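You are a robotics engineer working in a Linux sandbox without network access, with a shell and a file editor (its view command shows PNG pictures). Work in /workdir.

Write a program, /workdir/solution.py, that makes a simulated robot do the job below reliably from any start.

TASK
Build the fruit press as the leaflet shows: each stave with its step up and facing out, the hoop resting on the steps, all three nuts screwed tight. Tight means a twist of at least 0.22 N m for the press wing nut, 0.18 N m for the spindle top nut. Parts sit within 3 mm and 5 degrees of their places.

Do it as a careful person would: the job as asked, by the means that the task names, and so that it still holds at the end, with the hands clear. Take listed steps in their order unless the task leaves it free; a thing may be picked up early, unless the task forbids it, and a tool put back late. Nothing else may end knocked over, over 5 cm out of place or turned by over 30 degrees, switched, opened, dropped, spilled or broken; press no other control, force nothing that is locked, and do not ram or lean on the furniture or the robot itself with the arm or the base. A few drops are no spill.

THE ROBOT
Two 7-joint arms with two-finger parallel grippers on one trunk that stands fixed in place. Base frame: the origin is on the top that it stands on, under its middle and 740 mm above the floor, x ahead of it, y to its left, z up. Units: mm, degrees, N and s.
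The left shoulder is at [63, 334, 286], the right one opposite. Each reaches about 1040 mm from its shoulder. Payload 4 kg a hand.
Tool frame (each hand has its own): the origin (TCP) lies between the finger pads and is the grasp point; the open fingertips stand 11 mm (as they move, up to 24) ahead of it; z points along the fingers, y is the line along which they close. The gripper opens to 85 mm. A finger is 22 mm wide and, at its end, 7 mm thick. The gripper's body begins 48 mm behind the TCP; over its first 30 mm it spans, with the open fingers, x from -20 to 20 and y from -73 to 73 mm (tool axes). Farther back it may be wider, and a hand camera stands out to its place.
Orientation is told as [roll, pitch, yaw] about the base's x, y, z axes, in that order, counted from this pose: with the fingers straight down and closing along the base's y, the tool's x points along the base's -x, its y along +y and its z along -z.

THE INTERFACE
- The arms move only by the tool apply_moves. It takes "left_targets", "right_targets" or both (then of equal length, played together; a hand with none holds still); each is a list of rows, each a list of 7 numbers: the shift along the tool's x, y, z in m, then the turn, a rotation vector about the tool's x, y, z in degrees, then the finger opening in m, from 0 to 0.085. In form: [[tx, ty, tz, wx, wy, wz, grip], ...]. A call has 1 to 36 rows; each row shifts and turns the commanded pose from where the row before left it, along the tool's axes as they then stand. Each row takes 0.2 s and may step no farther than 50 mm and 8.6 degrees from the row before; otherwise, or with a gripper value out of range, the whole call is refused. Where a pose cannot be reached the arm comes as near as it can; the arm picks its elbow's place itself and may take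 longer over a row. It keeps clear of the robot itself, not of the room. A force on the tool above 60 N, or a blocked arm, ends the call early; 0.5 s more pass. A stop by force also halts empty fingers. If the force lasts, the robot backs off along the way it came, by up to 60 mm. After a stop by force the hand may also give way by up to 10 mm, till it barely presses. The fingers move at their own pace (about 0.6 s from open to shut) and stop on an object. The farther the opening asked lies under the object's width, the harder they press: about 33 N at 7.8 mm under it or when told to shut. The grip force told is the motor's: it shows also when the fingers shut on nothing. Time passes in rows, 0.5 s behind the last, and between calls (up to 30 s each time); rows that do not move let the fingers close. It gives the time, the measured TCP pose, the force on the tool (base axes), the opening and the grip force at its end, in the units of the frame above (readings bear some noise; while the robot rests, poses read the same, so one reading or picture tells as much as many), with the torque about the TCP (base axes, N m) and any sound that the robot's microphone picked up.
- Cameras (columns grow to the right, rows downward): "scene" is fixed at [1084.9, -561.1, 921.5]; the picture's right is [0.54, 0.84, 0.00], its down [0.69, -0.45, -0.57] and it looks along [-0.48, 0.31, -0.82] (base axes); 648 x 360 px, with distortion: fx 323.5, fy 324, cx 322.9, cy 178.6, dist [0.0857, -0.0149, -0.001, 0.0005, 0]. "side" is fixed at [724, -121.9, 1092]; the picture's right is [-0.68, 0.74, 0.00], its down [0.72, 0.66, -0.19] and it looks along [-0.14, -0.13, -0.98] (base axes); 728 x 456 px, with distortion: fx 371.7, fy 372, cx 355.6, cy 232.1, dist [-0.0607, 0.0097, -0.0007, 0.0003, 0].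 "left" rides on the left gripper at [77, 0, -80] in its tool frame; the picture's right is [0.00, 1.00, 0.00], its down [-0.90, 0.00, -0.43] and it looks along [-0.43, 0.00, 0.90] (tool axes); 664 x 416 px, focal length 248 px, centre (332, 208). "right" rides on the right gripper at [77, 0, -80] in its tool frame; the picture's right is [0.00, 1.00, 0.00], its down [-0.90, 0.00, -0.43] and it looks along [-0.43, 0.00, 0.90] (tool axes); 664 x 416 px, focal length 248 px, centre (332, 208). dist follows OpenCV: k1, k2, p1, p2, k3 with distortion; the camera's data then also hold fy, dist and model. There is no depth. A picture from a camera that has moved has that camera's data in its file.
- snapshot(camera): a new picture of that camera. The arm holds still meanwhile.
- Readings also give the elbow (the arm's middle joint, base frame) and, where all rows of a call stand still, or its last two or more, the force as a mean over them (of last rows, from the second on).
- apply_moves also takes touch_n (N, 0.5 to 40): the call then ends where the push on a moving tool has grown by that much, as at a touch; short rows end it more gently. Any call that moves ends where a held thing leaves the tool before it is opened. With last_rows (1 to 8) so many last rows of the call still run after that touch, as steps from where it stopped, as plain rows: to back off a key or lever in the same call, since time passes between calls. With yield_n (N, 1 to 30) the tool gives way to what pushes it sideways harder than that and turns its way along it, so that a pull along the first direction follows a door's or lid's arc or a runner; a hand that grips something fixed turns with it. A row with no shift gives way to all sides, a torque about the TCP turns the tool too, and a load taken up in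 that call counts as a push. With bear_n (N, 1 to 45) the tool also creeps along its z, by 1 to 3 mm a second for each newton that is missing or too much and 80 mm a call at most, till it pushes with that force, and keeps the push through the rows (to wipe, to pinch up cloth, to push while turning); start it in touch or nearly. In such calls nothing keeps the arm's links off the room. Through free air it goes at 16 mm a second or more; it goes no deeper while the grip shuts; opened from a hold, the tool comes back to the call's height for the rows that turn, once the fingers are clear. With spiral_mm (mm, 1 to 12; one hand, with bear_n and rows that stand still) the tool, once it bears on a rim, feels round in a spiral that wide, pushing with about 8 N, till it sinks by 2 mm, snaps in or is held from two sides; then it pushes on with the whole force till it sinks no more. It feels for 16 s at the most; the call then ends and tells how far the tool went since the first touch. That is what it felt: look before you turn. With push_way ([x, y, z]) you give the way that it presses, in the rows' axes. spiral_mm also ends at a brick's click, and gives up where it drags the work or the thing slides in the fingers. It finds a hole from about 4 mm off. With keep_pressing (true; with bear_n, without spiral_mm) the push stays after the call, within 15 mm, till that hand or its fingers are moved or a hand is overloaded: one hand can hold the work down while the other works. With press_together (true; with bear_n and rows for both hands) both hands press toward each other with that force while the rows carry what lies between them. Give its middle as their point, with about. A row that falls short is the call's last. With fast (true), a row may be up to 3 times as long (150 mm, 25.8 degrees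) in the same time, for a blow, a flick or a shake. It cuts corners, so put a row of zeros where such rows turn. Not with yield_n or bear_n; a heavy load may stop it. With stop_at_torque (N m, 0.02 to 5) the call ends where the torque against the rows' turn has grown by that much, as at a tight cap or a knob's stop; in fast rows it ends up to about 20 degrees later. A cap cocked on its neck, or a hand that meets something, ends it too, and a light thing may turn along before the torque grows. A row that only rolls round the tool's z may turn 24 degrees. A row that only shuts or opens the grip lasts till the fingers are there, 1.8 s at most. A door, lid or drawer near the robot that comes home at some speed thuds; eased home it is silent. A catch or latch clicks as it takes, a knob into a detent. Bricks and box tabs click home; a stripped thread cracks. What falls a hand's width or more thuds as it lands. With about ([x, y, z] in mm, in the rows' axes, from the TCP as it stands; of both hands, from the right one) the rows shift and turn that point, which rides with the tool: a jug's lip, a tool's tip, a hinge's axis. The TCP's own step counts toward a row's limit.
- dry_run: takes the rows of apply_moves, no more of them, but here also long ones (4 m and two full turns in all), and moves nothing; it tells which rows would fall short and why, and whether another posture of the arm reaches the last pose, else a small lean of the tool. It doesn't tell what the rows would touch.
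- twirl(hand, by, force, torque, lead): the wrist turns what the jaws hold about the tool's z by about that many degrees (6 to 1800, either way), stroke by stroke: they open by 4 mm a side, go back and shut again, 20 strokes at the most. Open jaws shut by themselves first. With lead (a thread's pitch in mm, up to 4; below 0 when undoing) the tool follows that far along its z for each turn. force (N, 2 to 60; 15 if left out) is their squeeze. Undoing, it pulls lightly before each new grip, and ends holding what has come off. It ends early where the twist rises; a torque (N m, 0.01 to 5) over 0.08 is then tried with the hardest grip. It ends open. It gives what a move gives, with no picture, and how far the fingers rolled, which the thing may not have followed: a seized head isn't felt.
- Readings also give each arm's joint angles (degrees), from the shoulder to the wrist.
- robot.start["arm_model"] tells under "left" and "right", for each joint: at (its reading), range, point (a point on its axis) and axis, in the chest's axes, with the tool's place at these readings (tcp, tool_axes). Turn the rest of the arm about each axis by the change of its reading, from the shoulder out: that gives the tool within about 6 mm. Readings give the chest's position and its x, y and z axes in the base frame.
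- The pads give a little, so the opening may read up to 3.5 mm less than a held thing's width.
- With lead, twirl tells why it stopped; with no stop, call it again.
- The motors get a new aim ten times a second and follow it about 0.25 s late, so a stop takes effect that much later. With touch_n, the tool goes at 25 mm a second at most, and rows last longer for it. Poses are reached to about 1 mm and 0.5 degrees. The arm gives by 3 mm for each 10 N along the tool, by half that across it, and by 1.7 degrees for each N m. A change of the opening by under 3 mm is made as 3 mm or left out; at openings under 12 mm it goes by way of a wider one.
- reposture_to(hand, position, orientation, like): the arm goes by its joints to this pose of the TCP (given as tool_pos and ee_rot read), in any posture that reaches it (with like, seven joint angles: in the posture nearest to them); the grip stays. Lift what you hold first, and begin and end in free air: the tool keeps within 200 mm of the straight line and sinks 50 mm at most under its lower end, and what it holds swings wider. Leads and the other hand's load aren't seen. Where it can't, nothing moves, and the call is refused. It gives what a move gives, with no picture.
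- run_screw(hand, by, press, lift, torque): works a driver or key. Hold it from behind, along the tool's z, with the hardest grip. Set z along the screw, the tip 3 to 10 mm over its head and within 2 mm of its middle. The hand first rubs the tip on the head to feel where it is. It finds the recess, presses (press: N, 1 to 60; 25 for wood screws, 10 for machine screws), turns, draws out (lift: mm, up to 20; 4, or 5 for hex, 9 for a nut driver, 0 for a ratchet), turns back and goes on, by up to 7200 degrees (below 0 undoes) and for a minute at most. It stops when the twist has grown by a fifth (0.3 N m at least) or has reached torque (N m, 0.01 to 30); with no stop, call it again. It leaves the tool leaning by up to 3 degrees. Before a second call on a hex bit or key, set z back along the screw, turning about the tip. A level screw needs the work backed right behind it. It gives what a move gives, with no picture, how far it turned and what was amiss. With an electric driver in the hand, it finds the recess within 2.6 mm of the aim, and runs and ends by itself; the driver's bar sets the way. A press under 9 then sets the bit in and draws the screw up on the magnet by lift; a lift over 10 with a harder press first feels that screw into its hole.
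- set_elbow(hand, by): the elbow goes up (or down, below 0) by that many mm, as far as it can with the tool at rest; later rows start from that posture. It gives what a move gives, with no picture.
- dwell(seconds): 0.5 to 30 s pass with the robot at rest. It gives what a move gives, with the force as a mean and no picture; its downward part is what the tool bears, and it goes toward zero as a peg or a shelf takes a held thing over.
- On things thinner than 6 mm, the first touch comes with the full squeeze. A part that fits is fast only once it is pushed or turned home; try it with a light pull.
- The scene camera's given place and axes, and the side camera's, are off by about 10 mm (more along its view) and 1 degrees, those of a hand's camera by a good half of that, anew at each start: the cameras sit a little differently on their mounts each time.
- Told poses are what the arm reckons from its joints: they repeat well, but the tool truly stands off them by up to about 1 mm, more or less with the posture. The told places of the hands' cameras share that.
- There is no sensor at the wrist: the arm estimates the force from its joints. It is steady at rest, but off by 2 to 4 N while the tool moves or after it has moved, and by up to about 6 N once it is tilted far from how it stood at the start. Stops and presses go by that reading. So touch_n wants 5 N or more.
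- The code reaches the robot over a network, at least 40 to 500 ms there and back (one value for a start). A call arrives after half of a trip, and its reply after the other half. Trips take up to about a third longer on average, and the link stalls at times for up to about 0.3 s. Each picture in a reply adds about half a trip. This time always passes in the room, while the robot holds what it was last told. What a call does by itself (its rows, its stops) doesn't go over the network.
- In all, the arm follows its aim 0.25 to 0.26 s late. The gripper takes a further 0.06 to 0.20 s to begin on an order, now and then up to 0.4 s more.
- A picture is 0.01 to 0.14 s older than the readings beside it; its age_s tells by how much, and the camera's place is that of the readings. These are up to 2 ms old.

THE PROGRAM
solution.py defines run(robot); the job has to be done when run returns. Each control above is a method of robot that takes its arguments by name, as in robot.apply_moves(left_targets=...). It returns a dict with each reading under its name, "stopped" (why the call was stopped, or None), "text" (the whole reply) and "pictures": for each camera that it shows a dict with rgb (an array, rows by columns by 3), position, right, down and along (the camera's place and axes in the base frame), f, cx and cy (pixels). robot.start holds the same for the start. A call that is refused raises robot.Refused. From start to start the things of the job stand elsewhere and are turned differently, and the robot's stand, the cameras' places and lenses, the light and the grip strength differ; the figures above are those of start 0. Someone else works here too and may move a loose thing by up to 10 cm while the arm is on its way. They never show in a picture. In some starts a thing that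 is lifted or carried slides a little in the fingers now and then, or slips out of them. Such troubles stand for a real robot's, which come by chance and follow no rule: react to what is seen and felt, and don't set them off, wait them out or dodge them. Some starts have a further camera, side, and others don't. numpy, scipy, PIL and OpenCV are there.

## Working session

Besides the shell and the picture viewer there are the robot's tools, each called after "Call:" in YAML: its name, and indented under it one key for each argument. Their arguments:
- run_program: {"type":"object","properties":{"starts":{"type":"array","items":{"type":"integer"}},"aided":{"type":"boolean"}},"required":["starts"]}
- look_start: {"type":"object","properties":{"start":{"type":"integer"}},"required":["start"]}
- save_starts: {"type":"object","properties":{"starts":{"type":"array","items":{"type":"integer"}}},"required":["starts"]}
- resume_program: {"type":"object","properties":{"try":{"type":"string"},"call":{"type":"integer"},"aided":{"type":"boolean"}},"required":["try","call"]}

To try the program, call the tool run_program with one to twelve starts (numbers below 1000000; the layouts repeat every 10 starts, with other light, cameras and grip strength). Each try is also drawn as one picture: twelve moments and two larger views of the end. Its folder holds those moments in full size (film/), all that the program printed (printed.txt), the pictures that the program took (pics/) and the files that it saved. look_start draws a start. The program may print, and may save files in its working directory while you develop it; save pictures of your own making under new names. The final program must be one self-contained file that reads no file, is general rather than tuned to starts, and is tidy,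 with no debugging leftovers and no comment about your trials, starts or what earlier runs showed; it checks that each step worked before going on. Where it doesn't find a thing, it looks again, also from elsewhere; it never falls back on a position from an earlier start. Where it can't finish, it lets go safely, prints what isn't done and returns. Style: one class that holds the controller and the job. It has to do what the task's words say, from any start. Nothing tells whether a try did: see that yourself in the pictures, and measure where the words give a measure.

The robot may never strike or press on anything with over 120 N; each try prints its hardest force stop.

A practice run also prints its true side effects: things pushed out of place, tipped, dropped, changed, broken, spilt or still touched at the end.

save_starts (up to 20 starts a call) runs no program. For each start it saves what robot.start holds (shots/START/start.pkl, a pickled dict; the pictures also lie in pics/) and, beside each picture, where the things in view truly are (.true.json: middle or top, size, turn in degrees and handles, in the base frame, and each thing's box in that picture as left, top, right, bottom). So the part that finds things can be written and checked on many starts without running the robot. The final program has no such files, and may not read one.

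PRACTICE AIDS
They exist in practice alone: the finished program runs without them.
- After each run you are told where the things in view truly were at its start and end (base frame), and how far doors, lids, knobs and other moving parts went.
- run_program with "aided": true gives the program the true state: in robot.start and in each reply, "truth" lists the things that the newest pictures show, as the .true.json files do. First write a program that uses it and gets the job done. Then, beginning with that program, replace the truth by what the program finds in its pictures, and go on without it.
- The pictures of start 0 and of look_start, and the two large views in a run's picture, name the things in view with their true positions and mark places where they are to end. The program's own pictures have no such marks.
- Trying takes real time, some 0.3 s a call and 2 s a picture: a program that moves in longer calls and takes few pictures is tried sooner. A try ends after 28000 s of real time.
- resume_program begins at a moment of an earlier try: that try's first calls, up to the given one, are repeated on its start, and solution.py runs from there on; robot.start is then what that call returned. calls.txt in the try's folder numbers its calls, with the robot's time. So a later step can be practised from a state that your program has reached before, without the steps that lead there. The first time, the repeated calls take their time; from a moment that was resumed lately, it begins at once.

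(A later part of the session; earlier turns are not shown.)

```bash
cd /workdir && sed -n 1,420p src/e_control.py
```

```text
# ---------------------------------------------------------------- the controller and the job

# A move that goes wrong raises the first of these; the second tells that no way, grip or part was found.
SETBACKS = RuntimeError, LookupError


class FruitPress:
    """Drives the robot, keeps track of where every thing lies, and builds the press.

    After a setback the part is looked for and tried again.
    """

    def __init__(self, robot):
        self.robot = robot
        self.readings = robot.start
        self.arms = {hand: make_arm(robot.start, hand) for hand in HANDS}
        self.aims = {hand: self.tool(hand) for hand in HANDS}
        self.openings = dict.fromkeys(HANDS, WIDE)
        self.mounts = {hand: find_mount(make_view(robot.start["pictures"][hand])) for hand in HANDS}
        self.tables, self.dead_ends = {}, {hand: [] for hand in HANDS}
        self.hand, self.held, self.surveyed = "right", None, False
        self.bumps, self.heeded, self.searches = 0, 0, 0
        self.base, self.rack, self.mat, self.leaflet = self.fixtures = make_fixtures()
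        self.ring = make_ring()
        self.staves = [make_stave(self.rack, berth) for berth in RACK_SLOTS]
        self.upper_parts = [make_hoop(), make_plunger(), make_beam(self.rack), make_wing_nut(-POST_X),
                            make_wing_nut(POST_X), make_bar(), make_top_nut()]
        self.parts = [self.ring, *self.staves, *self.upper_parts]
        self.stand = make_thing("robot", stand_shape(self.arms.values()))
        self.stand.pose = np.eye(4)
        self.things = [self.stand, *self.fixtures, *self.parts]

    # ------------------------------------------------------------ readings and plain moves

    def reading(self, name, hand=None):
        return np.array(self.readings[f"{hand or self.hand}_{name}"], float)

    def tool(self, hand=None):
        roll, pitch, yaw = self.reading("ee_rot", hand)
        return shift(*self.reading("tool_pos", hand)) @ turn(Z, yaw) @ turn(Y, pitch) @ turn(X, roll) @ DOWN

    @property
    def aim(self):
        return self.aims[self.hand]

    @property
    def arm(self):
        return self.arms[self.hand]

    def call(self, control, **arguments):
        try:
            reply = getattr(self.robot, control)(**arguments)
        except self.robot.Refused as refusal:
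            raise RuntimeError(f"the robot refused: {refusal}") from refusal
        if "right_tool_pos" in reply:
            self.readings = reply
            if self.held:
                self.held.pose = self.tool() @ self.held.in_hand
        return reply

    def play(self, way, openings=None, **options):
        """Send the tool through these poses, one a row. Tells whether all rows ran."""
        openings = np.broadcast_to(self.openings[self.hand] if openings is None else openings, len(way))
        start = self.aim
        steps = [inverse(A) @ B for A, B in zip([start, *way], way)]
        rows = [[*map(float, S[:3, 3] / 1000), *map(float, rotation_vector(S)), float(opening) / 1000]
                for S, opening in zip(steps, openings)]
        for first in range(0, len(rows), 36):
            reply = self.call("apply_moves", **{f"{self.hand}_targets": rows[first:first + 36]}, **options)
            last = min(first + 36, len(rows)) - 1
            self.aims[self.hand], self.openings[self.hand] = way[last], float(openings[last])
            if reply["stopped"] or "out of reach" in reply["text"]:
                self.aims[self.hand] = tool = self.tool()
                if "on the row's line" in reply["text"]:
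                    line = through(start, way, stride=0.25, angle=0.25)
                    self.aims[self.hand] = min(line, key=lambda T: sum(apart(T, tool)))
                return False
        return True

    def take_bearings(self):
        """In free air, go by where the tool truly stands: the sum of its rows drifts off that."""
        self.aims[self.hand] = self.tool()

    def slide(self, *poses, speed=120.0, **options):
        """Straight through these poses, at this many mm a second."""
        return self.play(through(self.aim, poses, stride=speed / 5), **options)

    def rise(self, height):
        return self.slide(within_reach(self.arm, lifted(self.aim, height)[None], NEAREST, FARTHEST)[0])

    def set_fingers(self, opening):
        return self.play([self.aim], opening)

    def squeeze(self, grip):
        """Shut the fingers hard. Tells whether they hold a thing of the grip's width, or with a rough grip of any."""
        shut = self.set_fingers(0 if grip.rough else max(grip.width - 11, 0))
        if grip.rough:
            grip.width = max(float(self.reading("finger_gap")), 4)
        return shut and self.gripping(grip.width)

    def holding(self):
        return self.reading("finger_force") > 8 and self.reading("finger_gap") > 1.5

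    def gripping(self, width):
        return self.holding() and -4.5 < self.reading("finger_gap") - width < 2.5

    # ------------------------------------------------------------ keeping clear

    def remoteness(self, points):
        """How far the points lie beyond the part of the table where the work is done."""
        if not self.surveyed:
            return np.full(points.shape[:-1], np.inf)
        centres = [thing.pose[:2, 3] for thing in (self.base, self.rack, self.mat)]
        return np.min([np.hypot(points[..., 0] - x, points[..., 1] - y) for x, y in centres], axis=0) - WORK_RADIUS

    def gaps(self, balls, ignore=(), enough=20.0):
        """For each set of balls, its least distance to the table, the things on it and what may stand unseen."""
        heights = balls[..., 2]
        room = np.minimum(heights, np.maximum(heights - UNSEEN_HEIGHT, -self.remoteness(balls))) - balls[..., 3]
        return np.minimum(room.min(axis=1), self.thing_gaps(balls, ignore, enough))

    def thing_gaps(self, balls, ignore, enough):
        things = [t for t in self.things if t.pose is not None and not any(t is u for u in (self.held, *ignore))]
        return np.min([np.full(len(balls), enough), *(gaps_to(t.shape, t.pose, balls, enough) for t in things)], axis=0)

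    def load_balls(self):
        """The working hand and what it holds, in the tool's frame."""
        balls = hand_balls(self.reading("finger_gap"))
        if self.held:
            balls = np.vstack([balls, place_balls(self.held.in_hand[None], outline_balls(self.held.shape))[0]])
        return balls

    def arm_gaps(self, hand, postures):
        """How far the arm keeps from the things, from its own hand and from the other arm, once that is idle."""
        def arm_and_hand(arm, postures):
            outline = np.array([(0, 0, z, 75) for z in (-40, -150, -250)] + [(60, 0, -130, 55)], float)
            return np.hstack([arm_balls(arm, postures), place_balls(arm_chain(arm, postures)[0], outline)])

        def between(A, B):
            return np.min([np.linalg.norm(A[..., :3] - ball[:, None, :3], axis=2) - A[..., 3] - ball[:, None, 3]
                           for ball in B.transpose(1, 0, 2)], axis=(0, 2))

        other = self.arms[OTHER[hand]]
        idle = self.reading("joint angles", OTHER[hand])[None] if hand == self.hand else rest_posture(other)
        mine = arm_and_hand(self.arms[hand], postures)
        return np.min([self.gaps(mine[:, 2:18], enough=30), self.thing_gaps(mine[:, :2], [self.stand], 30),
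                       between(mine[:, :9], mine[:, 18:]) - 10, between(mine, arm_and_hand(other, idle))], axis=0)

    def find_route(self, goal, then=(), swivel=np.inf):
        """A clear way of rows to the goal and on through `then`, that ends with the elbow swivelled no farther."""
        def clear(way):
            poses = through(start, way, stride=14, angle=4)
            away = (np.linalg.norm(poses[:, None, :2, 3] - ends[:, :2, 3], axis=2)
                    + 60 * np.linalg.norm(poses[:, None, :3, :3] - ends[:, :3, :3], axis=(2, 3)))
            return (self.gaps(place_balls(poses, balls)) >= np.minimum(margins + 0.2 * away, 14).min(axis=1)).all()

        arm, start, balls, posture = self.arm, self.aim, self.load_balls(), self.reading("joint angles")
        ends = np.array([start, goal])
        spans = np.linalg.norm(stretch(arm, ends), axis=1)
        margins = np.clip(self.gaps(place_balls(ends, balls)) - 1.5, (-np.inf, -1), 8)
        least_leeway = min(4, leeway(arm, posture[None])[0] - 1)
        least_gap = min(8, self.arm_gaps(self.hand, posture[None])[0] - 6)
        detours = [(ends[:, 2, 3].max() + rise, aside) for aside in (0, 120, -120) for rise in (0, 45, 90, 140, 200, 270)]
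        for (height, aside), long_way in product([(None, 0), *detours], (False, True)):
            if height is None:
                way = blend(start, goal, long_way=long_way)
            else:
                A, B = (lifted(T, height - T[2, 3]) for T in ends)
                level_leg = blend(A, B, long_way=long_way)
                bow = np.sin(np.linspace(0, np.pi, len(level_leg) + 1)[1:, None])
                level_leg[:, :3, 3] += aside * bow * unit(np.cross(Z, B[:3, 3] - A[:3, 3]))
                way = np.concatenate([blend(start, A), level_leg, blend(B, goal)])
            way = within_reach(arm, way, min(NEAREST + 15, *spans), max(FARTHEST - 15, *spans))
            way = through(start, [*way[:-1], goal], stride=48, angle=8.4)
            postures = track(arm, posture, [*way, *through(goal, [goal, *then])])
            if (leeway(arm, postures).min() > least_leeway and abs(postures[-1, 2]) < swivel
                    and self.arm_gaps(self.hand, postures).min() > least_gap and clear(way)):
                return way
        return None

    def swing_to(self, posture):
        """Go by the joints to this posture, if that way is clear."""
        postures = np.linspace(self.reading("joint angles"), posture, 40)
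        tools = arm_chain(self.arm, postures)[0]
        if (leeway(self.arm, postures[-1:])[0] < 5 or self.arm_gaps(self.hand, postures).min() < 8
                or self.gaps(place_balls(tools, self.load_balls()), enough=30).min() < 25):
            return False
        goal = tools[-1]
        angles = Rotation.from_matrix((goal @ DOWN)[:3, :3]).as_euler("ZYX", degrees=True)[::-1]
        try:
            reply = self.call("reposture_to", hand=self.hand, position=goal[:3, 3].tolist(),
                              orientation=angles.tolist(), like=posture.tolist())
        except RuntimeError:
            return False
        self.check_arrival(not reply["stopped"])
        return True

    def raised(self, pose, height):
        """The pose, raised to this height at least and well within the arm's reach."""
        return within_reach(self.arm, lifted(pose, max(0, height - pose[2, 3]))[None], 300, 690)[0]

    def check_arrival(self, arrived):
        self.take_bearings()
        if not arrived:
            reason = self.readings["stopped"] or "out of reach"
            self.bumps += "force" in reason or "blocked" in reason
            raise RuntimeError(f"the hand was stopped on its way ({reason})")

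    def run_route(self, way):
        """Follow a way through free air; slowly, once the hand has met something there."""
        self.check_arrival(self.play(through(self.aim, way, stride=16, angle=3) if self.bumps else way))

    def withdraw(self, height=None):
        """Raise the hand to this height, or else take it to its rest, as far as there is a clear way."""
        if height or not self.swing_to(rest_posture(self.arm)[0]):
            way = self.find_route(self.raised(self.aim, height) if height else rest_pose(self.arm))
            if way is not None:
                self.run_route(way)

    def travel(self, goal, opening=None, then=()):
        """Go to the goal through free air, in a posture from which the poses `then` can be reached."""
        def swing_above_goal(height):
            last, *back = [*then[::-1], goal, self.raised(goal, height)]
            return self.swing_to(track(self.arm, elbow_up(self.arm, last[None])[0], through(last, back))[-1])

        self.take_bearings()
        if opening is not None and opening < self.openings[self.hand]:
            self.set_fingers(opening)
        way = self.find_route(goal, then, 35 if len(then) else 55)
        for height, swivel in ((150, 35), (250, 45), (340, 60), (420, 90), (None, 60), (None, 90)):
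            if way is None:
                if not any(swing_above_goal(h) for h in (180, 260, 340, 420)):
                    self.withdraw(height)
                way = self.find_route(goal, then, swivel)
        if way is None:
            raise LookupError("found no clear way for the hand")
        self.run_route(way)
        if opening is not None and opening > self.openings[self.hand]:
            self.set_fingers(opening)

    def change_to(self, hand):
        """Put the working hand out of the way and go on with this one."""
        if hand != self.hand:
            self.travel(rest_pose(self.arm))
            self.swing_to(rest_posture(self.arm)[0])
            self.hand = hand

    # ------------------------------------------------------------ keeping track of the things

    def riders(self, thing):
        return [rider for rider in self.parts if rider.carrier is thing]

    def loaded(self, thing):
        """The shape of the thing and all that rides on it."""
        riders = [moved(rider.shape, rider.berth) for rider in self.riders(thing)]
        return join(thing.shape, *riders) if riders else thing.shape

    def set_pose(self, thing, pose):
        thing.pose = pose
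        if thing.carrier:
            thing.berth = inverse(thing.carrier.pose) @ pose
        for rider in self.riders(thing):
            rider.pose = None if pose is None else pose @ rider.berth

    def known(self, thing):
        """All else whose place is known."""
        return [t for t in self.things if t.pose is not None and t is not thing and t.carrier is not thing]

    def others(self, thing):
        return [(t.shape, t.pose) for t in self.known(thing)]

    def outline(self, things, margin):
        """Points that ring these things at this distance, seen from above."""
        points = np.vstack([corners(thing.shape, thing.pose)[:, :2] for thing in things])
        return (points[ConvexHull(points).vertices, None] + circle(margin, 8)).reshape(-1, 2)

    def settle(self, part, pose):
        """The pose, made level and set on what lies beneath where it very nearly is so, and not below the ground."""
        middle, axis = middle_of(part, pose), max((*pose[:3, :3].T, *-pose[:3, :3].T), key=lambda axis: axis[2])
        if angle_between(axis, Z) < 2.5:
            pose = about(middle, turn(swing(axis, Z))) @ pose
        points = corners(part.shape, pose)
        foot = points[:, 2].min()
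        on_mat = any(outside(corners(mat.shape, mat.pose), middle) < -part.radius for mat in (self.rack, self.mat))
        ground = MAT_TOP * on_mat
        for z in (ground, MAT_TOP, BLOCK_TOP, PAN_FLOOR):
            feet = np.array([[(x, y, z, 0) for x, y, height in points if height < foot + 1]])
            if foot < ground or abs(foot - z) < 2.5 and abs(self.gaps(feet, self.parts)[0]) < 0.3:
                return lifted(pose, z - foot)
        return pose

    def refit(self, thing, views, spread, reaches=(5, 3, 2, 1.5), axes=None, least=SEEN):
        """Bring the thing's pose in line with these views. Tells whether they show it there."""
        result = fit(self.loaded(thing), thing.pose, views, spread, reaches, self.others(thing), axes)
        if result.share > least:
            self.set_pose(thing, result.pose)
        return result.share > least

    # ------------------------------------------------------------ looking and finding

    def view_of(self, reply, hand):
        view = make_view(reply["pictures"][hand], self.mounts[hand], self.tables.get(hand))
        mask_fingers(view, self.reading("finger_gap", hand))
        return view

    def look(self):
        return self.view_of(self.call("snapshot", camera=self.hand), self.hand)

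    def viewpoints(self, hand, point, eyes, views):
        """Tool poses that put the hand's camera at these eyes, each with its merit, the best first."""
        arm = self.arms[hand]
        tools = np.array([frame(eye, point - eye, heading(a)) for eye in eyes for a in range(0, 360, 30)])
        tools = tools @ turn(X, -6) @ inverse(CAMERA)
        spans = np.linalg.norm(stretch(arm, tools), axis=1)
        tools = tools[(tools[:, 2, 2] < -0.45) & (spans > NEAREST + 10) & (spans < FARTHEST)]
        if not len(tools):
            return []
        postures = elbow_up(arm, tools)
        sides = unit((tools @ CAMERA)[:, :3, 3] - point)
        merit = 40 * sides[:, 2] - 0.06 * np.abs(postures - self.reading("joint angles", hand)).sum(axis=1)
        for view in views:
            merit -= 130 * np.maximum(0.68 - np.linalg.norm(sides - unit(view.pose[:3, 3] - point), axis=1), 0)
        clear = ((leeway(arm, postures) > 12) & (self.arm_gaps(hand, postures) > 20)
                 & (self.gaps(place_balls(tools, hand_balls(WIDE)), enough=30) > 25))
        return [Record(hand=hand, pose=tools[i], merit=merit[i] - (0 if hand == self.hand else 25))
                for i in sorted(np.nonzero(clear)[0], key=lambda i: -merit[i])[:3]]

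    def peek(self, thing, point, reach, views=()):
        """Look at this point of the thing from about this far, and from another side than these views did."""
        sides = np.array([turn(heading(a), slant)[:3, 2] for a in range(0, 360, 30) for slant in (8, 22, 36, 50)])
        for eyes in (point + factor * reach * sides for factor in (1, 1.3, 1.7, 2.2)):
            for s, T in self.others(thing):
                free = [not hidden(s, T, eye, point[None])[0] for eye in eyes]
                eyes = eyes[free] if sum(free) > 3 else eyes
            places = [place for hand in HANDS for place in self.viewpoints(hand, point, eyes, views)]
            for place in sorted(places, key=lambda place: -place.merit):
                try:
                    self.change_to(place.hand)
                    self.travel(place.pose, WIDE)
                    return self.look()
                except LookupError as setback:
                    print(f"Looking from elsewhere: {setback}.")
        raise LookupError("found no place to look from")

    def two_views(self, thing, point, reach):
        first = self.peek(thing, point, reach)
        return [first, self.peek(thing, point, reach, [first])]

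    def overview(self, hand, count=6, slew=0.0):
        """Pictures of the table from high above."""
        self.change_to(hand)
        self.withdraw(400)
        views = []
        for pose in overview_poses(self.arm, slew)[:count]:
            try:
                self.travel(pose, None if self.held else WIDE)
                views.append(self.look())
            except LookupError as setback:
                print(f"Leaving out a picture: {setback}.")
        return views

    def find_fixtures(self, views, least=FOUND):
        """Find the base, the rack, the mat and the leaflet. Each stays where it was, unless it is clearly elsewhere."""
        stays = [(thing, thing.pose, 0.0 if thing.pose is None else
                  fit(self.loaded(thing), thing.pose, views, (2, 2, 0, 0, 0, 1), (3, 2, 1.5)).share)
                 for thing in self.fixtures]
        stays = [(thing, pose, share) for thing, pose, share in stays if share < FOUND]
        for thing, _, _ in stays:
            self.set_pose(thing, None)
        for thing, pose, share in stays:
            area = circle(650, x=500) if self.base.pose is None else self.outline([self.base], 450)
            known = [t for t in self.known(thing) if t is not self.held]
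            fits = [match(thing, self.loaded(thing), point, thing.rests, views, self.others(thing))
                    for point in sightings(thing, views, area, thing.middle[2:], known)[:3]]
            fits = [result for result in fits if result.share > max(least, share + 0.1)
                    and (pose is None or distance(middle_of(thing, result.pose), middle_of(thing, pose)) < 160)]
            self.set_pose(thing, likeliest(fits).pose if fits else pose)

    def sightings_of(self, part, views, area, heights):
        """Where the part's colour shows in this area: only on the table, near the work and within reach."""
        top, shoulders = self.outline([self.stand, *self.fixtures], 130), [arm.points[1] for arm in self.arms.values()]
        return [point for point in sightings(part, views, top if area is None else area, heights, self.known(part))
                if outside(top, point) < 0 and self.remoteness(point) < -60
                and any(distance(point, s) < ARM_LENGTH and point[0] > s[0] - 120 for s in shoulders)]

    def find_parts(self, views, wanted=None):
        """Get leads to all the parts that lie loose within reach. For the wanted one, weigh every sighting."""
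        loose = [part for part in self.parts if not part.carrier and part is not self.held]
        for part in loose:
            part.pose, part.sure = None, False
        for part in loose:
            fits = []
            for point in self.sightings_of(part, views, None, heights_of(part))[:12]:
                fits.append(match(part, part.shape, point, part.rests, views, self.others(part)))
                if fits[-1].share > CLEAR and part is not wanted:
                    break
            fits.sort(key=lambda result: 2 / np.sqrt(result.count + 1) - result.share)
            part.leads = [self.settle(part, result.pose) for result in fits[:4]]
            part.pose = part.leads[0] if fits and fits[0].share > FOUND else None

    def calibrate(self, views):
        """Settle how each hand's camera sits and what the table looks like to it, and find the fixtures."""
        def remount(hand, mount):
            self.mounts[hand] = mount
            for view in views[hand]:
                view.pose, view.table = view.told @ mount, self.tables[hand]

        for hand in HANDS:
            self.tables[hand] = table_shade(views[hand])
            remount(hand, middle_pose([self.mounts[hand], *map(find_mount, views[hand])]))
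        self.find_fixtures(views["right"] + views["left"])
        landmarks = [thing for thing in (self.base, self.rack) if thing.pose is not None]
        for hand in HANDS * 2 if landmarks else ():
            for thing in landmarks:
                self.refit(thing, views["right"] + views["left"], (3, 3, 0, 0, 0, 1), (3, 2, 1.5))
            scene = join(*[moved(self.loaded(thing), thing.pose) for thing in landmarks])
            remount(hand, trim_mount(self.mounts[hand], views[hand], scene))
```

```bash
cd /workdir && sed -n 420,760p src/e_control.py
```

```text
    def first_survey(self):
        """Raise both hands, look over the table with each, and find all the things."""
        views = {hand: [self.view_of(self.robot.start, hand)] for hand in HANDS}
        for self.hand in HANDS[::-1]:
            self.travel(self.raised(self.aim, 400))
        for hand, count in (("left", 4), ("right", 6)):
            views[hand] += self.overview(hand, count)
        self.calibrate(views)
        views = views["right"] + views["left"]
        for slew, least in ((15, FOUND), (-15, SEEN), (None, None)):
            missing = [thing.name for thing in self.fixtures if thing.pose is None]
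            if not missing:
                self.surveyed = True
                return self.find_parts(views)
            if slew:
                views = self.overview("left", 5, slew) + self.overview("right", 5, slew) or views
                self.find_fixtures(views, least)
        raise LookupError(f"cannot find the {' and the '.join(missing)}")

    def survey(self, wanted=None, thorough=False):
        """Look over the table again; to be thorough, with both hands and also from closer by."""
        views = self.overview(self.hand, slew=15 * thorough)
        if thorough:
            views += self.overview(OTHER[self.hand])
        if not views:
            raise LookupError("got no picture of the table")
        self.find_fixtures(views)
        for thing in (self.rack, self.base, self.mat) if thorough else ():
            views += self.two_views(thing, middle_of(thing), 300)
        self.find_parts(views, wanted)

    def recognise(self, part, lead, views):
        """The part's best fit in these close views: at the lead, or else where its colour shows round there."""
        def best_match(point, *fits):
            for turns in (part.rests, part.tumbles):
                near = match(part, part.shape, point, turns, views, others)
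                tipped = [turn(heading(a), lean) @ shift(*-near.pose[:3, 3]) @ near.pose
                          for a in range(0, 360, 45) for lean in (5, 11)]
                fits += near, match(part, part.shape, middle_of(part, near.pose), tipped, views, others)
                if likeliest(fits).share > CLEAR and part.girth > 20:
                    break
            return likeliest(fits)

        def in_seat(result):
            return distance(result.pose[:3, 3], (self.base.pose @ part.seat)[:3, 3]) < 9

        point, others = middle_of(part, lead), self.others(part)
        at_lead = fit(part.shape, lead, views, (3, 3, 2, 5, 5, 5), others=others)
        best = best_match(point, at_lead if in_seat(at_lead) else weighed(part, at_lead, views, others))
        if in_seat(best) and best.share > (FOUND if part.name == "stave" else SEEN):
            best.share = max(best.share, CLEAR)
        if best.share < CLEAR:
            points = self.sightings_of(part, views, circle(130, 24, *point[:2]), [*heights_of(part), 40])
            best = likeliest([best, *map(best_match, points[:2])])
        return best

    def examine(self, part, lead, again=True):
        """Look closely for the part at or near the lead. Tells whether it is there."""
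        part.carrier, part.pose, point = None, lead, middle_of(part, lead)
        part.views = self.two_views(part, point, min(115 + np.ptp(corners(part.shape), axis=0).max(), 260))
        best = self.recognise(part, lead, part.views)
        astray = distance(middle_of(part, best.pose), point)
        if again and best.share > SEEN and astray > 25:
            return self.examine(part, self.settle(part, best.pose), False)
        part.sure = best.share > (FOUND if astray < 25 + part.slack else CLEAR) and astray < 80
        part.pose = self.settle(part, best.pose) if part.sure else None
        return part.sure

    def locate(self, part):
        """Follow the leads to the part, and get new ones while it is not found."""
        for thorough in (False, True, None):
            while part.leads:
                if self.examine(part, part.leads.pop(0)):
                    part.leads = []
                    return
            if thorough is not None:
                self.survey(part, thorough)
                part.leads = [part.pose] if part.carrier else part.leads
        self.searches += 1
        raise LookupError("it is nowhere to be seen")

    def doubt(self, part):
        """After several tries in vain, see first whether the part is not rather somewhere else."""
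        here, part.tries = part.pose, part.tries + 1
        self.survey(part, True)
        part.leads = [lead for lead in part.leads if distance(lead[:3, 3], here[:3, 3]) > 30] + [here]

    # ------------------------------------------------------------ choosing grips

    def rate_grips(self, hand, part, poses, grips, lift):
        """How well each grip suits the part at each pose, when the hand comes and goes straight up and down."""
        arm = self.arms[hand]
        tools = (poses[:, None] @ np.array([grip.pose for grip in grips])).reshape(-1, 4, 4)
        which_pose, which_grip = np.divmod(np.arange(len(tools)), len(grips))
        tilts = np.degrees(np.arccos(np.clip(-tools[:, 2, 2], -1, 1)))
        live = np.nonzero(tilts < 73)[0]
        for height in (0, lift):
            span = np.linalg.norm(stretch(arm, lifted(tools[live], height)), axis=1)
            live = live[(span > NEAREST) & (span < FARTHEST)]
        scores = np.full(len(tools), -np.inf)
        for some in np.array_split(live, len(live) // 3000 + 1) if len(live) else ():
            postures = [elbow_up(arm, tools[some])]
            for height in np.linspace(0, lift, int(lift / 50) + 2)[1:]:
                postures.append(follow(arm, postures[-1], lifted(tools[some], height)))
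            free = np.min([leeway(arm, q) for q in postures], axis=0)
            clear = (free > 7) & (self.arm_gaps(hand, postures[0]) > 20)
            scores[some[clear]] = np.minimum(free[clear], 30) * 0.08
        scores -= np.array([grip.cost for grip in grips])[which_grip] + tilts * 0.025
        for dead_end in self.dead_ends[hand]:
            scores -= 2.5 * (np.linalg.norm((tools - dead_end) * (60, 60, 60, 1), axis=(1, 2)) < 45)
        room = np.full(len(tools), 5.0)
        for width, opening in {(grip.width, grip.opening) for grip in grips}:
            alike = np.array([(grip.width, grip.opening) == (width, opening) for grip in grips])[which_grip]
            alike = np.nonzero(alike & (scores > -np.inf))[0]
            shut, closing, wide = (hand_balls(gap) for gap in (width, width + 4, opening))
            rising = [(height, wide, 0.5) for height in np.linspace(0, lift, int(lift / 14) + 2)]
            for some in np.array_split(alike, len(alike) // 1500 + 1):
                for height, balls, from_part in [(0, shut, None), (0, closing, -0.3), *rising]:
                    some = some[room[some] > 1.5]
                    raised = lifted(tools[some], height)
                    if balls is not closing:
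                        room[some] = np.minimum(room[some], self.gaps(place_balls(raised, balls), [part], 5))
                    if from_part is not None and height < 60:
                        local = place_balls(inverse(poses)[which_pose[some]] @ raised, balls)
                        room[some[gaps_to(part.shape, np.eye(4), local, 2) < from_part]] = 0
        return np.where(room > 1.5, scores + np.sqrt(np.maximum(room, 0)) * 2 - 4.5, -np.inf).reshape(len(poses), -1)

    def rate_places(self, hand, part, places, usable, lift=LIFT):
        """For each place and usable grip, the best score among the part's twins, and that twin's pose."""
        poses = np.array(places)[:, None] @ part.twins
        scores = np.full((*poses.shape[:2], len(part.grips)), -np.inf)
        grips = [grip for grip, use in zip(part.grips, usable) if use]
        for some in np.array_split(np.arange(len(poses)), min(scores.size // 50000 + 1, len(poses))) if grips else ():
            rated = self.rate_grips(hand, part, poses[some].reshape(-1, 4, 4), grips, lift)
            scores[np.ix_(some, range(len(part.twins)), usable)] = rated.reshape(len(some), len(part.twins), -1)
        scores -= 0 if hand == self.hand else 2.5
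        return Record(scores=scores.max(axis=1), poses=poses[np.arange(len(poses))[:, None], scores.argmax(axis=1)])

    def rate_spots(self, part, points, heights):
        """How far each point lies from the things at these heights, and from where each arm works at ease."""
        balls = np.array([[(x, y, z, 0) for z in heights] for x, y, _ in points])
        spans = np.array([np.linalg.norm(points[:, :2] - arm.points[1, :2], axis=1) for arm in self.arms.values()])
        return self.thing_gaps(balls, [part], 130), np.maximum(np.abs(spans - 480) - 60, 0)

    def spots(self, part):
        """Bare places amid the things on the table, where a part can be set down and gripped anew."""
        outline = np.vstack([(0, 0), self.outline([self.rack, self.mat, self.leaflet], 0)])
        points = grid(450, 20) + self.base.pose[:3, 3]
        points = points[outside(outline, points) < -15]
        room, unease = self.rate_spots(part, points, (4, 60, 120))
        merit = np.where(room > part.radius + 12, room, -np.inf) - np.linalg.norm(points - part.pose[:3, 3], axis=1) / 50
        return points[list({int((merit - 0.4 * u).argmax()) for u in (*unease, unease.max(axis=0))})]

    def stops(self, part):
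        """The poses in which the part can be laid by, and what each of them costs."""
        cradles = [self.rack.pose @ T for T in part.cradles]
        cradles = [T for T in cradles if self.gaps(np.array([[(*T[:2, 3], 45, 20)]]), [part, self.rack])[0] > 15]
        places = np.array(cradles + [shift(*spot) @ stand for spot in self.spots(part) for stand in part.stands])
        costs = [angle_between(T[:3, 2], Z) / 8 + (10 if i >= len(cradles) else 0) for i, T in enumerate(places)]
        return places, np.array(costs)

    def plan_rough(self, part):
        """The best move that takes the part, gripped anyhow, out of a tight corner to a bare place."""
        grips, moves = rough_grips(part), [Record(score=-np.inf)]
        lying = shift(*middle_of(part) * (-1, -1, 0)) @ part.pose
        places = np.array([grounded(part.shape, shift(*spot) @ R @ lying, height)
                           for spot in self.spots(part) for R in spun(45) for height in (1, 6)])
        for hand in HANDS if grips else ():
            picks = self.rate_grips(hand, part, part.pose[None], grips, LIFT)[0] - (hand != self.hand)
            best = np.argsort(-picks)[:12]
            scores = picks[best] + self.rate_grips(hand, part, places, [grips[i] for i in best], LIFT) / 4
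            where, g = np.unravel_index(scores.argmax(), scores.shape)
            moves.append(Record(score=scores.max(), hand=hand, grip=grips[best[g]], final=False, source=part.pose,
                                target=places[where]))
        return max(moves, key=lambda move: move.score)

    def plan_push(self, part):
        """The best push that brings the part away from tall things, into reach, and no nearer to the table's edge."""
        middle, skin, moves = middle_of(part), outline_balls(part.shape, 3), [Record(score=-np.inf)]
        top, toward = self.outline([self.stand, *self.fixtures], 0), unit(self.spots(part)[0] - middle)
        for way in map(heading, range(0, 360, 20)):
            poses = np.array([shift(*length * way) @ part.pose for length in np.linspace(0, PUSH, 5)])
            ends = np.array([middle, middle + (PUSH + part.radius / 2) * way])
            gaps = self.gaps(place_balls(lifted(poses, 3), skin), [part])
            room, unease = self.rate_spots(part, ends, (30, 60, 120))
            gain = np.diff(np.minimum(room, 60) - 0.4 * unease.min(axis=0))[0]
            if gain < -5 or gaps.min() < min(gaps[0], 1) - 1 or np.diff(np.maximum(outside(top, ends), -15)) > 0:
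                continue
            grips = push_grips(part, way)
            for hand in HANDS:
                best = [grips[i] for i in np.argsort(-self.rate_grips(hand, part, poses[:1], grips, LIFT)[0])[:60]]
                scores = self.rate_grips(hand, part, poses, best, LIFT).min(axis=0)
                merit = gain / 8 + way @ toward - (hand != self.hand)
                moves.append(Record(score=scores.max() + merit, hand=hand, grip=best[scores.argmax()],
                                    source=part.pose, target=poses[-1]))
        return max(moves, key=lambda move: move.score)

    def plan_proper(self, part):
        """The best move toward the part's seat: straight there, or to a stop on the way for a new grip."""
        def best_move(places, worths, final):
            scores = np.array([picks[hand].scores + places[hand].scores + worths for hand in HANDS])
            h, where, g = np.unravel_index(scores.argmax(), scores.shape)
            return Record(score=scores.max(), hand=HANDS[h], grip=part.grips[g], final=final,
                          source=picks[HANDS[h]].poses[0, g], target=places[HANDS[h]].poses[where, g])

        def usable(rated, worths):
            """For each hand, the best few grips of each kind."""
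            scores = {hand: (rated[hand].scores + worths).max(axis=0) for hand in HANDS}
            few = max(3, 200 // (kinds.max() + 1))
            return {hand: np.array([score > -np.inf and (scores[hand][kinds == kind] > score).sum() < few
                                    for score, kind in zip(scores[hand], kinds)]) for hand in HANDS}

        def rate(places, usable, lift=LIFT):
            return {hand: self.rate_places(hand, part, places, usable[hand], lift) for hand in HANDS}

        ways = np.array([(grip.width, *grip.pose[:3, 2], *grip.pose[:3, 0]) for grip in part.grips]).round(2)
        kinds = np.unique(ways, axis=0, return_inverse=True)[1].ravel()
        finals = dict.fromkeys(HANDS, np.array([grip.final for grip in part.grips]))
        anyhow = dict.fromkeys(HANDS, np.ones(len(part.grips), bool))
        picks = rate([part.pose], anyhow)
        ease = max(picks[hand].scores.max() for hand in HANDS)
        if ease == -np.inf:
            return Record(score=ease)
        seat = lifted(self.base.pose @ part.seat, part.release)
        goals = rate(seat @ spun(30 if part.torque else 180, 180), finals, part.lift)
        move, worths = best_move(goals, 0, True), 0
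        places, costs = self.stops(part) if move.score < -7 else ((), ())
        if len(places):
            stops = rate(places, usable(picks, 0))
            for _ in range(3):
                onward = rate(places, usable(goals, worths))
                worths = np.max([(onward[hand].scores + (goals[hand].scores + worths).max(axis=0)).max(axis=1)
                                 for hand in HANDS], axis=0)[:, None] - costs[:, None]
                move = max(move, best_move(stops, worths, False), key=lambda move: move.score)
                best = np.argsort(-worths[:, 0])[:8]
                if move.score > -np.inf:
                    break
                goals, worths = rate(places[best], anyhow), worths[best]
        return move

    def plan(self, part):
        """A move by a proper grip, or else a makeshift; every third try in vain begins with one of those."""
        if is_round(part) and abs(part.pose[2, 2]) < 0.9:
            part.pose = self.settle(part, frame(part.pose[:3, 3], part.pose[:3, 2], np.cross(Z, part.pose[:3, 2])))
        makeshifts = [self.plan_rough, self.plan_push]
        part.tries += 1
        first = [] if part.tries % 3 else [makeshifts[1 - part.tries % 2]]
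        for planner in dict.fromkeys([*first, self.plan_proper, *makeshifts]):
            move = planner(part)
            if move.score > -np.inf:
                return move
        part.sure, part.leads = False, [part.pose]
        raise LookupError("no grip brings it to its place")

    def deal_staves(self):
        """Give each slot the stave that a hand can best bring to it. Returns them in the order of the slots."""
        def scores(stave, lift):
            finals = np.array([grip.final for grip in stave.grips])
            return [self.rate_places(hand, stave, [stave.pose], finals, lift).scores[0] for hand in HANDS]

        picks, sets, seats = [scores(stave, LIFT) for stave in self.staves], [], self.ring.seat @ SLOTS
        for stave, seat in zip(self.staves, seats):
            stave.pose = self.base.pose @ seat
            sets.append(scores(stave, stave.lift))
        self.set_pose(self.rack, self.rack.pose)
        best = (np.array(sets)[:, None] + np.array(picks)).max(axis=(2, 3))
        staves = [self.staves[i] for i in linear_sum_assignment(np.exp(-np.maximum(best, -30) / 2))[1]]
        for stave, seat in zip(staves, seats):
            stave.seat = seat
        return staves

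    # ------------------------------------------------------------ taking, carrying and setting down

    def grasp(self, at, grip):
        """Go down to this tool pose with open fingers and shut them. Tells whether they hold something."""
        arrived = self.slide(lifted(at, LIFT), at, touch_n=10) or distance(self.aim[:3, 3], at[:3, 3]) < 3
        if arrived and self.squeeze(grip):
            return True
        self.set_fingers(grip.opening)
        self.rise(45)
        return False

    def approach(self, part, move):
        """Bring the hand over the part and see that it lies as it should. Returns the tool pose for the grip."""
        at = move.source @ move.grip.pose
        self.change_to(move.hand)
        self.set_pose(part, move.source)
        self.travel(within_reach(self.arm, lifted(at, 55)[None], NEAREST, FARTHEST)[0], move.grip.opening, then=[at])
        view, earlier, axes = self.look(), part.views, shift(*middle_of(part))
        part.sure, part.views = False, []
        if part.carrier and not self.refit(part.carrier, [view], (3, 3, 0, 0, 0, 1)):
            raise RuntimeError("the rack is not where it was seen")
        if earlier:
            result = fit(part.shape, part.pose, [view, *earlier], (3, 3, 2, 5, 5, 5), others=self.others(part), axes=axes)
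            if result.share > CLEAR:
                part.pose = self.settle(part, result.pose)
                part.sure = angle_between(part.pose[2, :3], move.source[2, :3]) > 6
            if part.sure:
                raise RuntimeError("it leans otherwise than it seemed to")
        spin = 0 if is_round(part) and abs(part.pose[2, 2]) > 0.9 else 3
        if not self.refit(part, [view], (3, 3, 0.2, 1, 1, spin), axes=axes):
            part.leads = [] if part.carrier else [part.pose]
            raise RuntimeError("it is not where it was seen")
        part.leads = [part.pose]
        return part.pose @ move.grip.pose

    def push(self, part, move):
        at, way = self.approach(part, move), (move.target - move.source)[:3, 3]
        if self.slide(lifted(at, LIFT), at, touch_n=8):
            self.slide(shift(*way) @ at, touch_n=10)
            part.pose = shift(*(self.aim - at)[:2, 3]) @ part.pose
            part.leads = [part.pose]
            self.slide(shift(*-3 * unit(way)) @ self.aim)
        self.rise(45)

    def fetch(self, part, move):
        """Take the part and lift it."""
        grip, at = move.grip, self.approach(part, move)
        if not self.grasp(at, grip):
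            raise RuntimeError("the fingers did not get hold of it")
        off = inverse(self.tool()) @ at
        part.in_hand = shift(off[0, 3], 0, off[2, 3]) @ turn(Y, rotation_vector(off)[1]) @ inverse(grip.pose)
        self.held, part.carrier, part.grip, part.source = part, None, grip, part.pose
        if not self.slide(lifted(at, LIFT)):
            raise RuntimeError("it did not come up with the hand")
        self.check_hold(self.look())
        part.tries = 0

    def check_hold(self, view):
        """See how the part lies in the fingers. That it slid has to show clearly, that it swung or twisted more so."""
        if not self.holding():
            raise RuntimeError("it slipped out of the fingers")
        part, tool, gap = self.held, self.tool(), float(self.reading("finger_gap"))
        shifted = 0 if self.gripping(part.grip.width) else part.grip.width - gap
        level = np.cross(Z, tool[:3, 1])
        axes, others = frame(tool[:3, 3], np.cross(level, tool[:3, 1]), level), self.others(part)
        tips = shift(*(fingertip(gap) - 5) * tool[:3, 2]) @ axes
        firm, loose, free = (0.6, 0.4, 1, 0.6, 0.15, 0.5), (0.6, 0.4, 2, 0.7, 2.5, 0.7), (2, 0.6, 2, 3, 2, 2)
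        slides, nudges = (np.array([*product(xs, both_ways(shifted / 2), zs)]) @ axes[:3, :3].T for xs, zs in (
            (both_ways(0, 1), np.arange(-4.5, 30 if shifted else 21, 1.5)), (both_ways(0, 2, 4, 6), (-2, 0, 2, 4))))
```

```bash
cd /workdir && sed -n 760,1044p src/e_control.py
```

```text
            (both_ways(0, 1), np.arange(-4.5, 30 if shifted else 21, 1.5)), (both_ways(0, 2, 4, 6), (-2, 0, 2, 4))))
        swings = [about(tool[:3, 3], turn(tool[:3, 1], angle)) @ part.pose for angle in range(-24, 25, 3)]
        twists = [tips @ turn(angles) @ inverse(tips) @ part.pose
                  for angles in product(both_ways(0, 3, 7, 12, 18), both_ways(0, 4), both_ways(0, 3, 6))]
        kept = fit(part.shape, part.pose, [view], firm, (5, 3, 2, 1.5), others, axes)
        slid = search(part.shape, [part.pose], slides, [view], 2, firm, others, 1, axes)
        swung = search(part.shape, swings, slides, [view], 2, loose, others, 4, axes)
        twisted = search(part.shape, twists, nudges, [view], 2, free, others, 4, tips)
        merits = [kept.share, slid.share - 0.05, swung.share - 0.15, (twisted.share - 0.17) * (twisted.share > 0.4)]
        best = (kept, slid, swung, twisted)[np.argmax(merits)]
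        if best.share > SEEN:
            part.pose, part.in_hand = best.pose, inverse(tool) @ best.pose
        if shifted:
            part.grip = Record(**{**vars(part.grip), "width": gap})
            if best.share < CLEAR or part.torque:
                raise RuntimeError("it has shifted in the fingers")

    def carry_to(self, pose):
        """The tool pose that brings the held part to this pose."""
        return pose @ inverse(self.held.in_hand)

    def let_go(self, pose, height):
        """Open the fingers and rise, leaving the part at about this pose."""
        part, self.held = self.held, None
        part.pose, part.leads = pose, [pose]
        self.set_fingers(part.grip.opening)
        self.rise(height)

    def set_down(self, target):
        berth = inverse(self.rack.pose) @ target
        self.travel(self.carry_to(lifted(target, LIFT)), then=[self.carry_to(target)])
        view = self.look()
        self.check_hold(view)
        self.refit(self.rack, [view], (1, 1, 0, 0, 0, 0.3))
        target = self.rack.pose @ berth
        self.slide(self.carry_to(lifted(target, 15)), self.carry_to(lifted(target, -3)), touch_n=6)
        self.let_go(target, 40)

    def recover(self, part):
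        """After a setback: put back what the fingers still hold or note where it fell, and see what they met."""
        if self.held and self.holding():
            self.rise(LIFT)
            self.set_down(part.source)
        elif self.held:
            self.let_go(grounded(part.shape, part.pose, MAT_TOP), LIFT)
        if self.bumps > self.heeded:
            self.heeded = self.bumps
            self.find_fixtures(self.overview(self.hand) or [self.look()])
            if part.sure and not part.carrier:
                part.sure, part.leads = False, [part.pose]

    # ------------------------------------------------------------ fitting the parts

    def align(self, part):
        """In one picture, see the held part and the press round its seat. Tells whether the press is there."""
        self.take_bearings()
        view = self.look()
        self.check_hold(view)
        if not self.refit(self.base, [view], (3, 3, 0, 0, 0, 1), (8, 5, 3, 2, 1.5)):
            return False
        spot = lifted(part.seat, part.first_touch)
        near = cropped(self.loaded(self.base), spot[:3, 3], part.radius + 45)
        result = fit(near, self.base.pose, [view], (1, 1, 0, 0, 0, 0.3), (3, 2, 1.5), self.others(self.base),
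                     self.base.pose @ spot)
        if result.share > SEEN:
            self.set_pose(self.base, result.pose)
        return True

    def press(self, goal, height):
        """Lower the held part toward the goal, slowly at this height. Returns how far above the goal it stops."""
        def left():
            return self.held.pose[2, 3] - goal[2, 3]

        above, below, home = (self.carry_to(lifted(goal, z)) for z in (height + 6, height - 5, -2))
        if not self.play([*blend(self.aim, above, 5), *blend(above, below, 2), *blend(below, home, 5)], touch_n=7):
            stop = left()
            nudged = min(stop - 7, height)
            ran = self.slide(self.carry_to(lifted(goal, max(nudged, -2))), speed=10, touch_n=11)
            if ran and nudged > -2 and left() < stop - 2.5:
                self.slide(home, touch_n=11)
        return left()

    def lower(self, berth):
        """Lower the held part into its seat. Wherever it lands too high, lift it, look again and aim a little aside."""
        part = self.held
        asides = [0 * X, 0 * X] + [1.2 * r * heading(a + 45 * (r - 1)) for r in (1, 2) for a in range(0, 360, 90 // r)]
        centre, height, tried = np.zeros(3), part.first_touch, 0
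        while tried < len(asides):
            swivel = turn(Z, (0, 1, -1)[tried % 3] * (2.5 if part.name == "bar" else 0))
            goal = self.base.pose @ berth @ shift(*centre + asides[tried]) @ swivel
            if self.gaps(place_balls(self.carry_to(goal)[None], hand_balls(part.grip.width)))[0] < -1.5:
                break
            reached = self.press(goal, height)
            if reached < min(4, part.first_touch / 3):
                return True
            if reached > part.first_touch + 1:
                part.in_hand = inverse(self.tool()) @ lifted(part.pose, part.first_touch - reached)
            if reached < height - 4:
                centre, height, tried = centre + asides[tried], reached, 0
            tried += 1
            self.slide(lifted(self.aim, 7), speed=40)
            if not self.align(part):
                break
        return False

    def land(self, berth):
        """Set the held nut on its stud, rubbing it round on the tip till it drops on."""
        nut, goal, gap = self.held, self.base.pose @ berth, self.reading("finger_gap")
        self.slide(self.carry_to(lifted(goal, nut.first_touch + 4)), speed=60)
        for radius in (1.2, 2.0, 2.8, None):
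            self.slide(self.carry_to(goal), touch_n=6, speed=12)
            height = nut.pose[2, 3] - goal[2, 3]
            if abs(self.reading("finger_gap") - gap) > 1.2:
                return False
            if height < nut.first_touch - 5 or not radius:
                return 2.5 < height < nut.first_touch - 5
            pressed = lifted(self.aim, -1.5)
            rubs = [shift(*radius * min(1, 0.4 + a / 600) * heading(a)) @ pressed for a in range(0, 720, 40)]
            self.play([pressed, *rubs, pressed])

    def first_of_stroke(self, tools):
        """Which of these tool poses leaves the wrist the most room for half a turn."""
        return np.abs(elbow_up(self.arm, np.array(tools) @ turn(Z, 90))[:, 6]).argmin()

    def fit_in(self, part, target):
        """Carry the held part over the press and lower it into its seat, or a nut onto its stud."""
        if part.torque:
            targets = target @ spun(10)
            target = targets[self.first_of_stroke(self.carry_to(targets))]
        berth = inverse(self.base.pose) @ target
        for _ in range(3):
            at = self.carry_to(self.base.pose @ berth)
            self.travel(lifted(at, part.lift), then=[at, *stroke(at)] if part.torque else [at])
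            if not self.align(part):
                self.survey()
                continue
            self.slide(self.carry_to(lifted(self.base.pose @ berth, part.first_touch + 18)),
                       self.carry_to(lifted(self.base.pose @ berth, part.first_touch + 8)), speed=80)
            self.align(part)
            if self.land(berth) if part.torque else self.lower(berth):
                return self.base.pose @ berth
            if not self.slide(lifted(self.aim, berth[2, 3] + part.lift - part.pose[2, 3]), speed=60):
                break
        raise RuntimeError("it does not go into its place")

    def run_down(self, nut):
        """Turn the nut that the fingers hold by half turns, till it resists. Returns how high it then stands."""
        grip, seat = turning_grip(nut), (self.base.pose @ nut.seat)[:3, 3]
        height = nut.pose[2, 3] - seat[2]
        start = frame(seat + grip.pose[:3, 3], -Z, self.aim[:3, 0])
        for _ in range(int(2 * height / THREAD_PITCH) + 6):
            way = [about(seat, turn(Z, -a)) @ self.aim for a in np.linspace(0, 180, 23)[1:]]
            if not self.play(way, stop_at_torque=0.3) or not self.gripping(grip.width):
                break
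            height = max(height - THREAD_PITCH / 2, 0)
            back = [lifted(start, height) @ turn(Z, a) for a in np.linspace(180, 0, 16)]
            way = [self.aim, *blend(self.aim, back[0]), *back[1:], back[-1]]
            if not self.play(way, [grip.opening] * (len(way) - 1) + [grip.width - 11]) or not self.gripping(grip.width):
                break
        self.set_fingers(grip.opening)
        self.slide(frame(seat + grip.pose[:3, 3] + height * Z, -Z, self.aim[:3, 0]))
        nut.pose = frame(seat + height * Z, Z, self.aim[:3, 1])

    def wedge_tight(self, nut):
        """Shut the fingers aslant on the wings, which turns the nut on with about twice the twist that it needs.

        It is tight if that stalls the fingers; otherwise they push the wings aside and come to rest on the hub.
        """
        opening, step = turning_grip(nut).opening, -55
        for _ in range(6):
            if not self.slide(self.aim @ turn(Z, step)):
                break
            self.set_fingers(6)
            gap, stalled = self.reading("finger_gap"), self.reading("finger_force") > 20
            self.set_fingers(opening)
            slant = np.degrees(np.arctan2(gap / 2 - 2.4, 11))
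            nut.pose = frame(nut.pose[:3, 3], Z, (self.aim @ turn(Z, -slant))[:3, 0])
            if stalled and 21 < gap < 34:
                return True
            step = 20 if gap <= 21 else -18
        return False

    def twirl_tight(self, nut):
        for by in (90, 360, 720):
            reply = self.call("twirl", hand=self.hand, by=by, force=30, lead=THREAD_PITCH, torque=nut.torque)
            self.aims[self.hand], self.openings[self.hand] = self.tool(), float(self.reading("finger_gap"))
            if "rose to the torque asked for" in reply["text"] or reply["stopped"]:
                break
        self.set_fingers(turning_grip(nut).opening)
        return "rose to the torque asked for" in reply["text"]

    def screw(self, nut):
        """Run the nut that the fingers hold down its stud, and tighten it."""
        self.held = None
        self.run_down(nut)
        nut.tight = self.twirl_tight(nut) if is_round(nut) else self.wedge_tight(nut)
        nut.sure, nut.leads = nut.tight and not is_round(nut), [nut.pose]
        self.rise(45)

    def take_up_turning(self, nut):
        """Grip a nut that sits on its stud."""
        grip, nut.sure, nut.leads = turning_grip(nut), False, [nut.pose]
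        upright = frame((*(self.base.pose @ nut.seat)[:2, 3], nut.pose[2, 3]), Z, nut.pose[:3, 0])
        tools = upright @ nut.twins @ grip.pose
        at = tools[self.first_of_stroke(tools)]
        self.travel(lifted(at, LIFT), grip.opening, then=[at, *stroke(at)])
        if not self.grasp(at, grip):
            raise RuntimeError("the fingers did not get hold of it")

    def misplaced(self, part):
        """How far the part is from its seat: sideways, upward, and in degrees of tilt."""
        seat = self.base.pose @ part.seat
        off = middle_of(part) - middle_of(part, seat)
        return np.hypot(*off[:2]), off[2], min(angle_between(T[:3, 2], Z) for T in part.pose @ part.twins)

    def advance(self, part):
        """Take the part one move nearer to being in its place."""
        if part.tries % 5 == 4 and part.pose is not None and not part.carrier:
            self.doubt(part)
        if not part.sure:
            self.locate(part)
        aside, above, tilt = self.misplaced(part)
        if max(aside, abs(above)) < 3 and tilt < 5 and part.tight:
            part.carrier = self.base
            self.set_pose(part, min(self.base.pose @ part.seat @ part.twins, key=lambda T: sum(apart(T, part.pose)))
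                          if not part.torque else frame((self.base.pose @ part.seat)[:3, 3], Z, part.pose[:3, 0]))
        elif part.torque and aside < 5 and abs(above) < part.first_touch:
            self.take_up_turning(part)
            self.screw(part)
        else:
            part.tight = not part.torque
            move = self.plan(part)
            dead_ends = self.dead_ends[move.hand]
            dead_ends.append(move.source @ move.grip.pose)
            if not move.grip.width:
                return self.push(part, move)
            self.fetch(part, move)
            dead_ends[-1] = move.target @ move.grip.pose
            if not move.final:
                self.set_down(move.target)
            elif part.torque:
                self.fit_in(part, move.target)
                self.screw(part)
            else:
                self.let_go(lifted(self.fit_in(part, move.target), -part.release), 55)
                part.sure = self.refit(part, [self.look()], (1, 1, 1, 1, 1, 0), least=FOUND)
                part.sure = part.sure and max(np.abs(self.misplaced(part))) < 3
            dead_ends.pop()

    def install(self, part):
        """Work on the part till it is in its place, or there is no hope of that. Tells which."""
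        self.dead_ends = {hand: [] for hand in HANDS}
        self.bumps = self.heeded = self.searches = 0
        for _ in range(30):
            try:
                self.recover(part)
                self.advance(part)
            except SETBACKS as setback:
                print(f"Setback with the {part.name}: {setback}.")
            if part.carrier is self.base or max(self.bumps, self.searches) > 2:
                break
        return part.carrier is self.base

    # ------------------------------------------------------------ the job

    def clear_away(self):
        """Set down whatever is still held, and take the hand out of the way."""
        if self.held:
            self.slide(grounded(self.held.shape, self.held.pose) @ inverse(self.held.in_hand), touch_n=6)
            self.let_go(self.held.pose, 55)
        self.travel(rest_pose(self.arm))

    def build(self):
        try:
            self.first_survey()
            if not (self.install(self.ring) and all(map(self.install, [*self.deal_staves(), *self.upper_parts]))):
                print("Giving up.")
        except SETBACKS as trouble:
            print(f"Giving up: {trouble}.")
        try:
            self.clear_away()
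        except SETBACKS as trouble:
            print(f"The hand is not back at rest: {trouble}.")
        left = [part.name for part in self.parts if part.carrier is not self.base]
        print(f"Not in place: {', '.join(left)}." if left else "The press is built and its three nuts are tight.")
```

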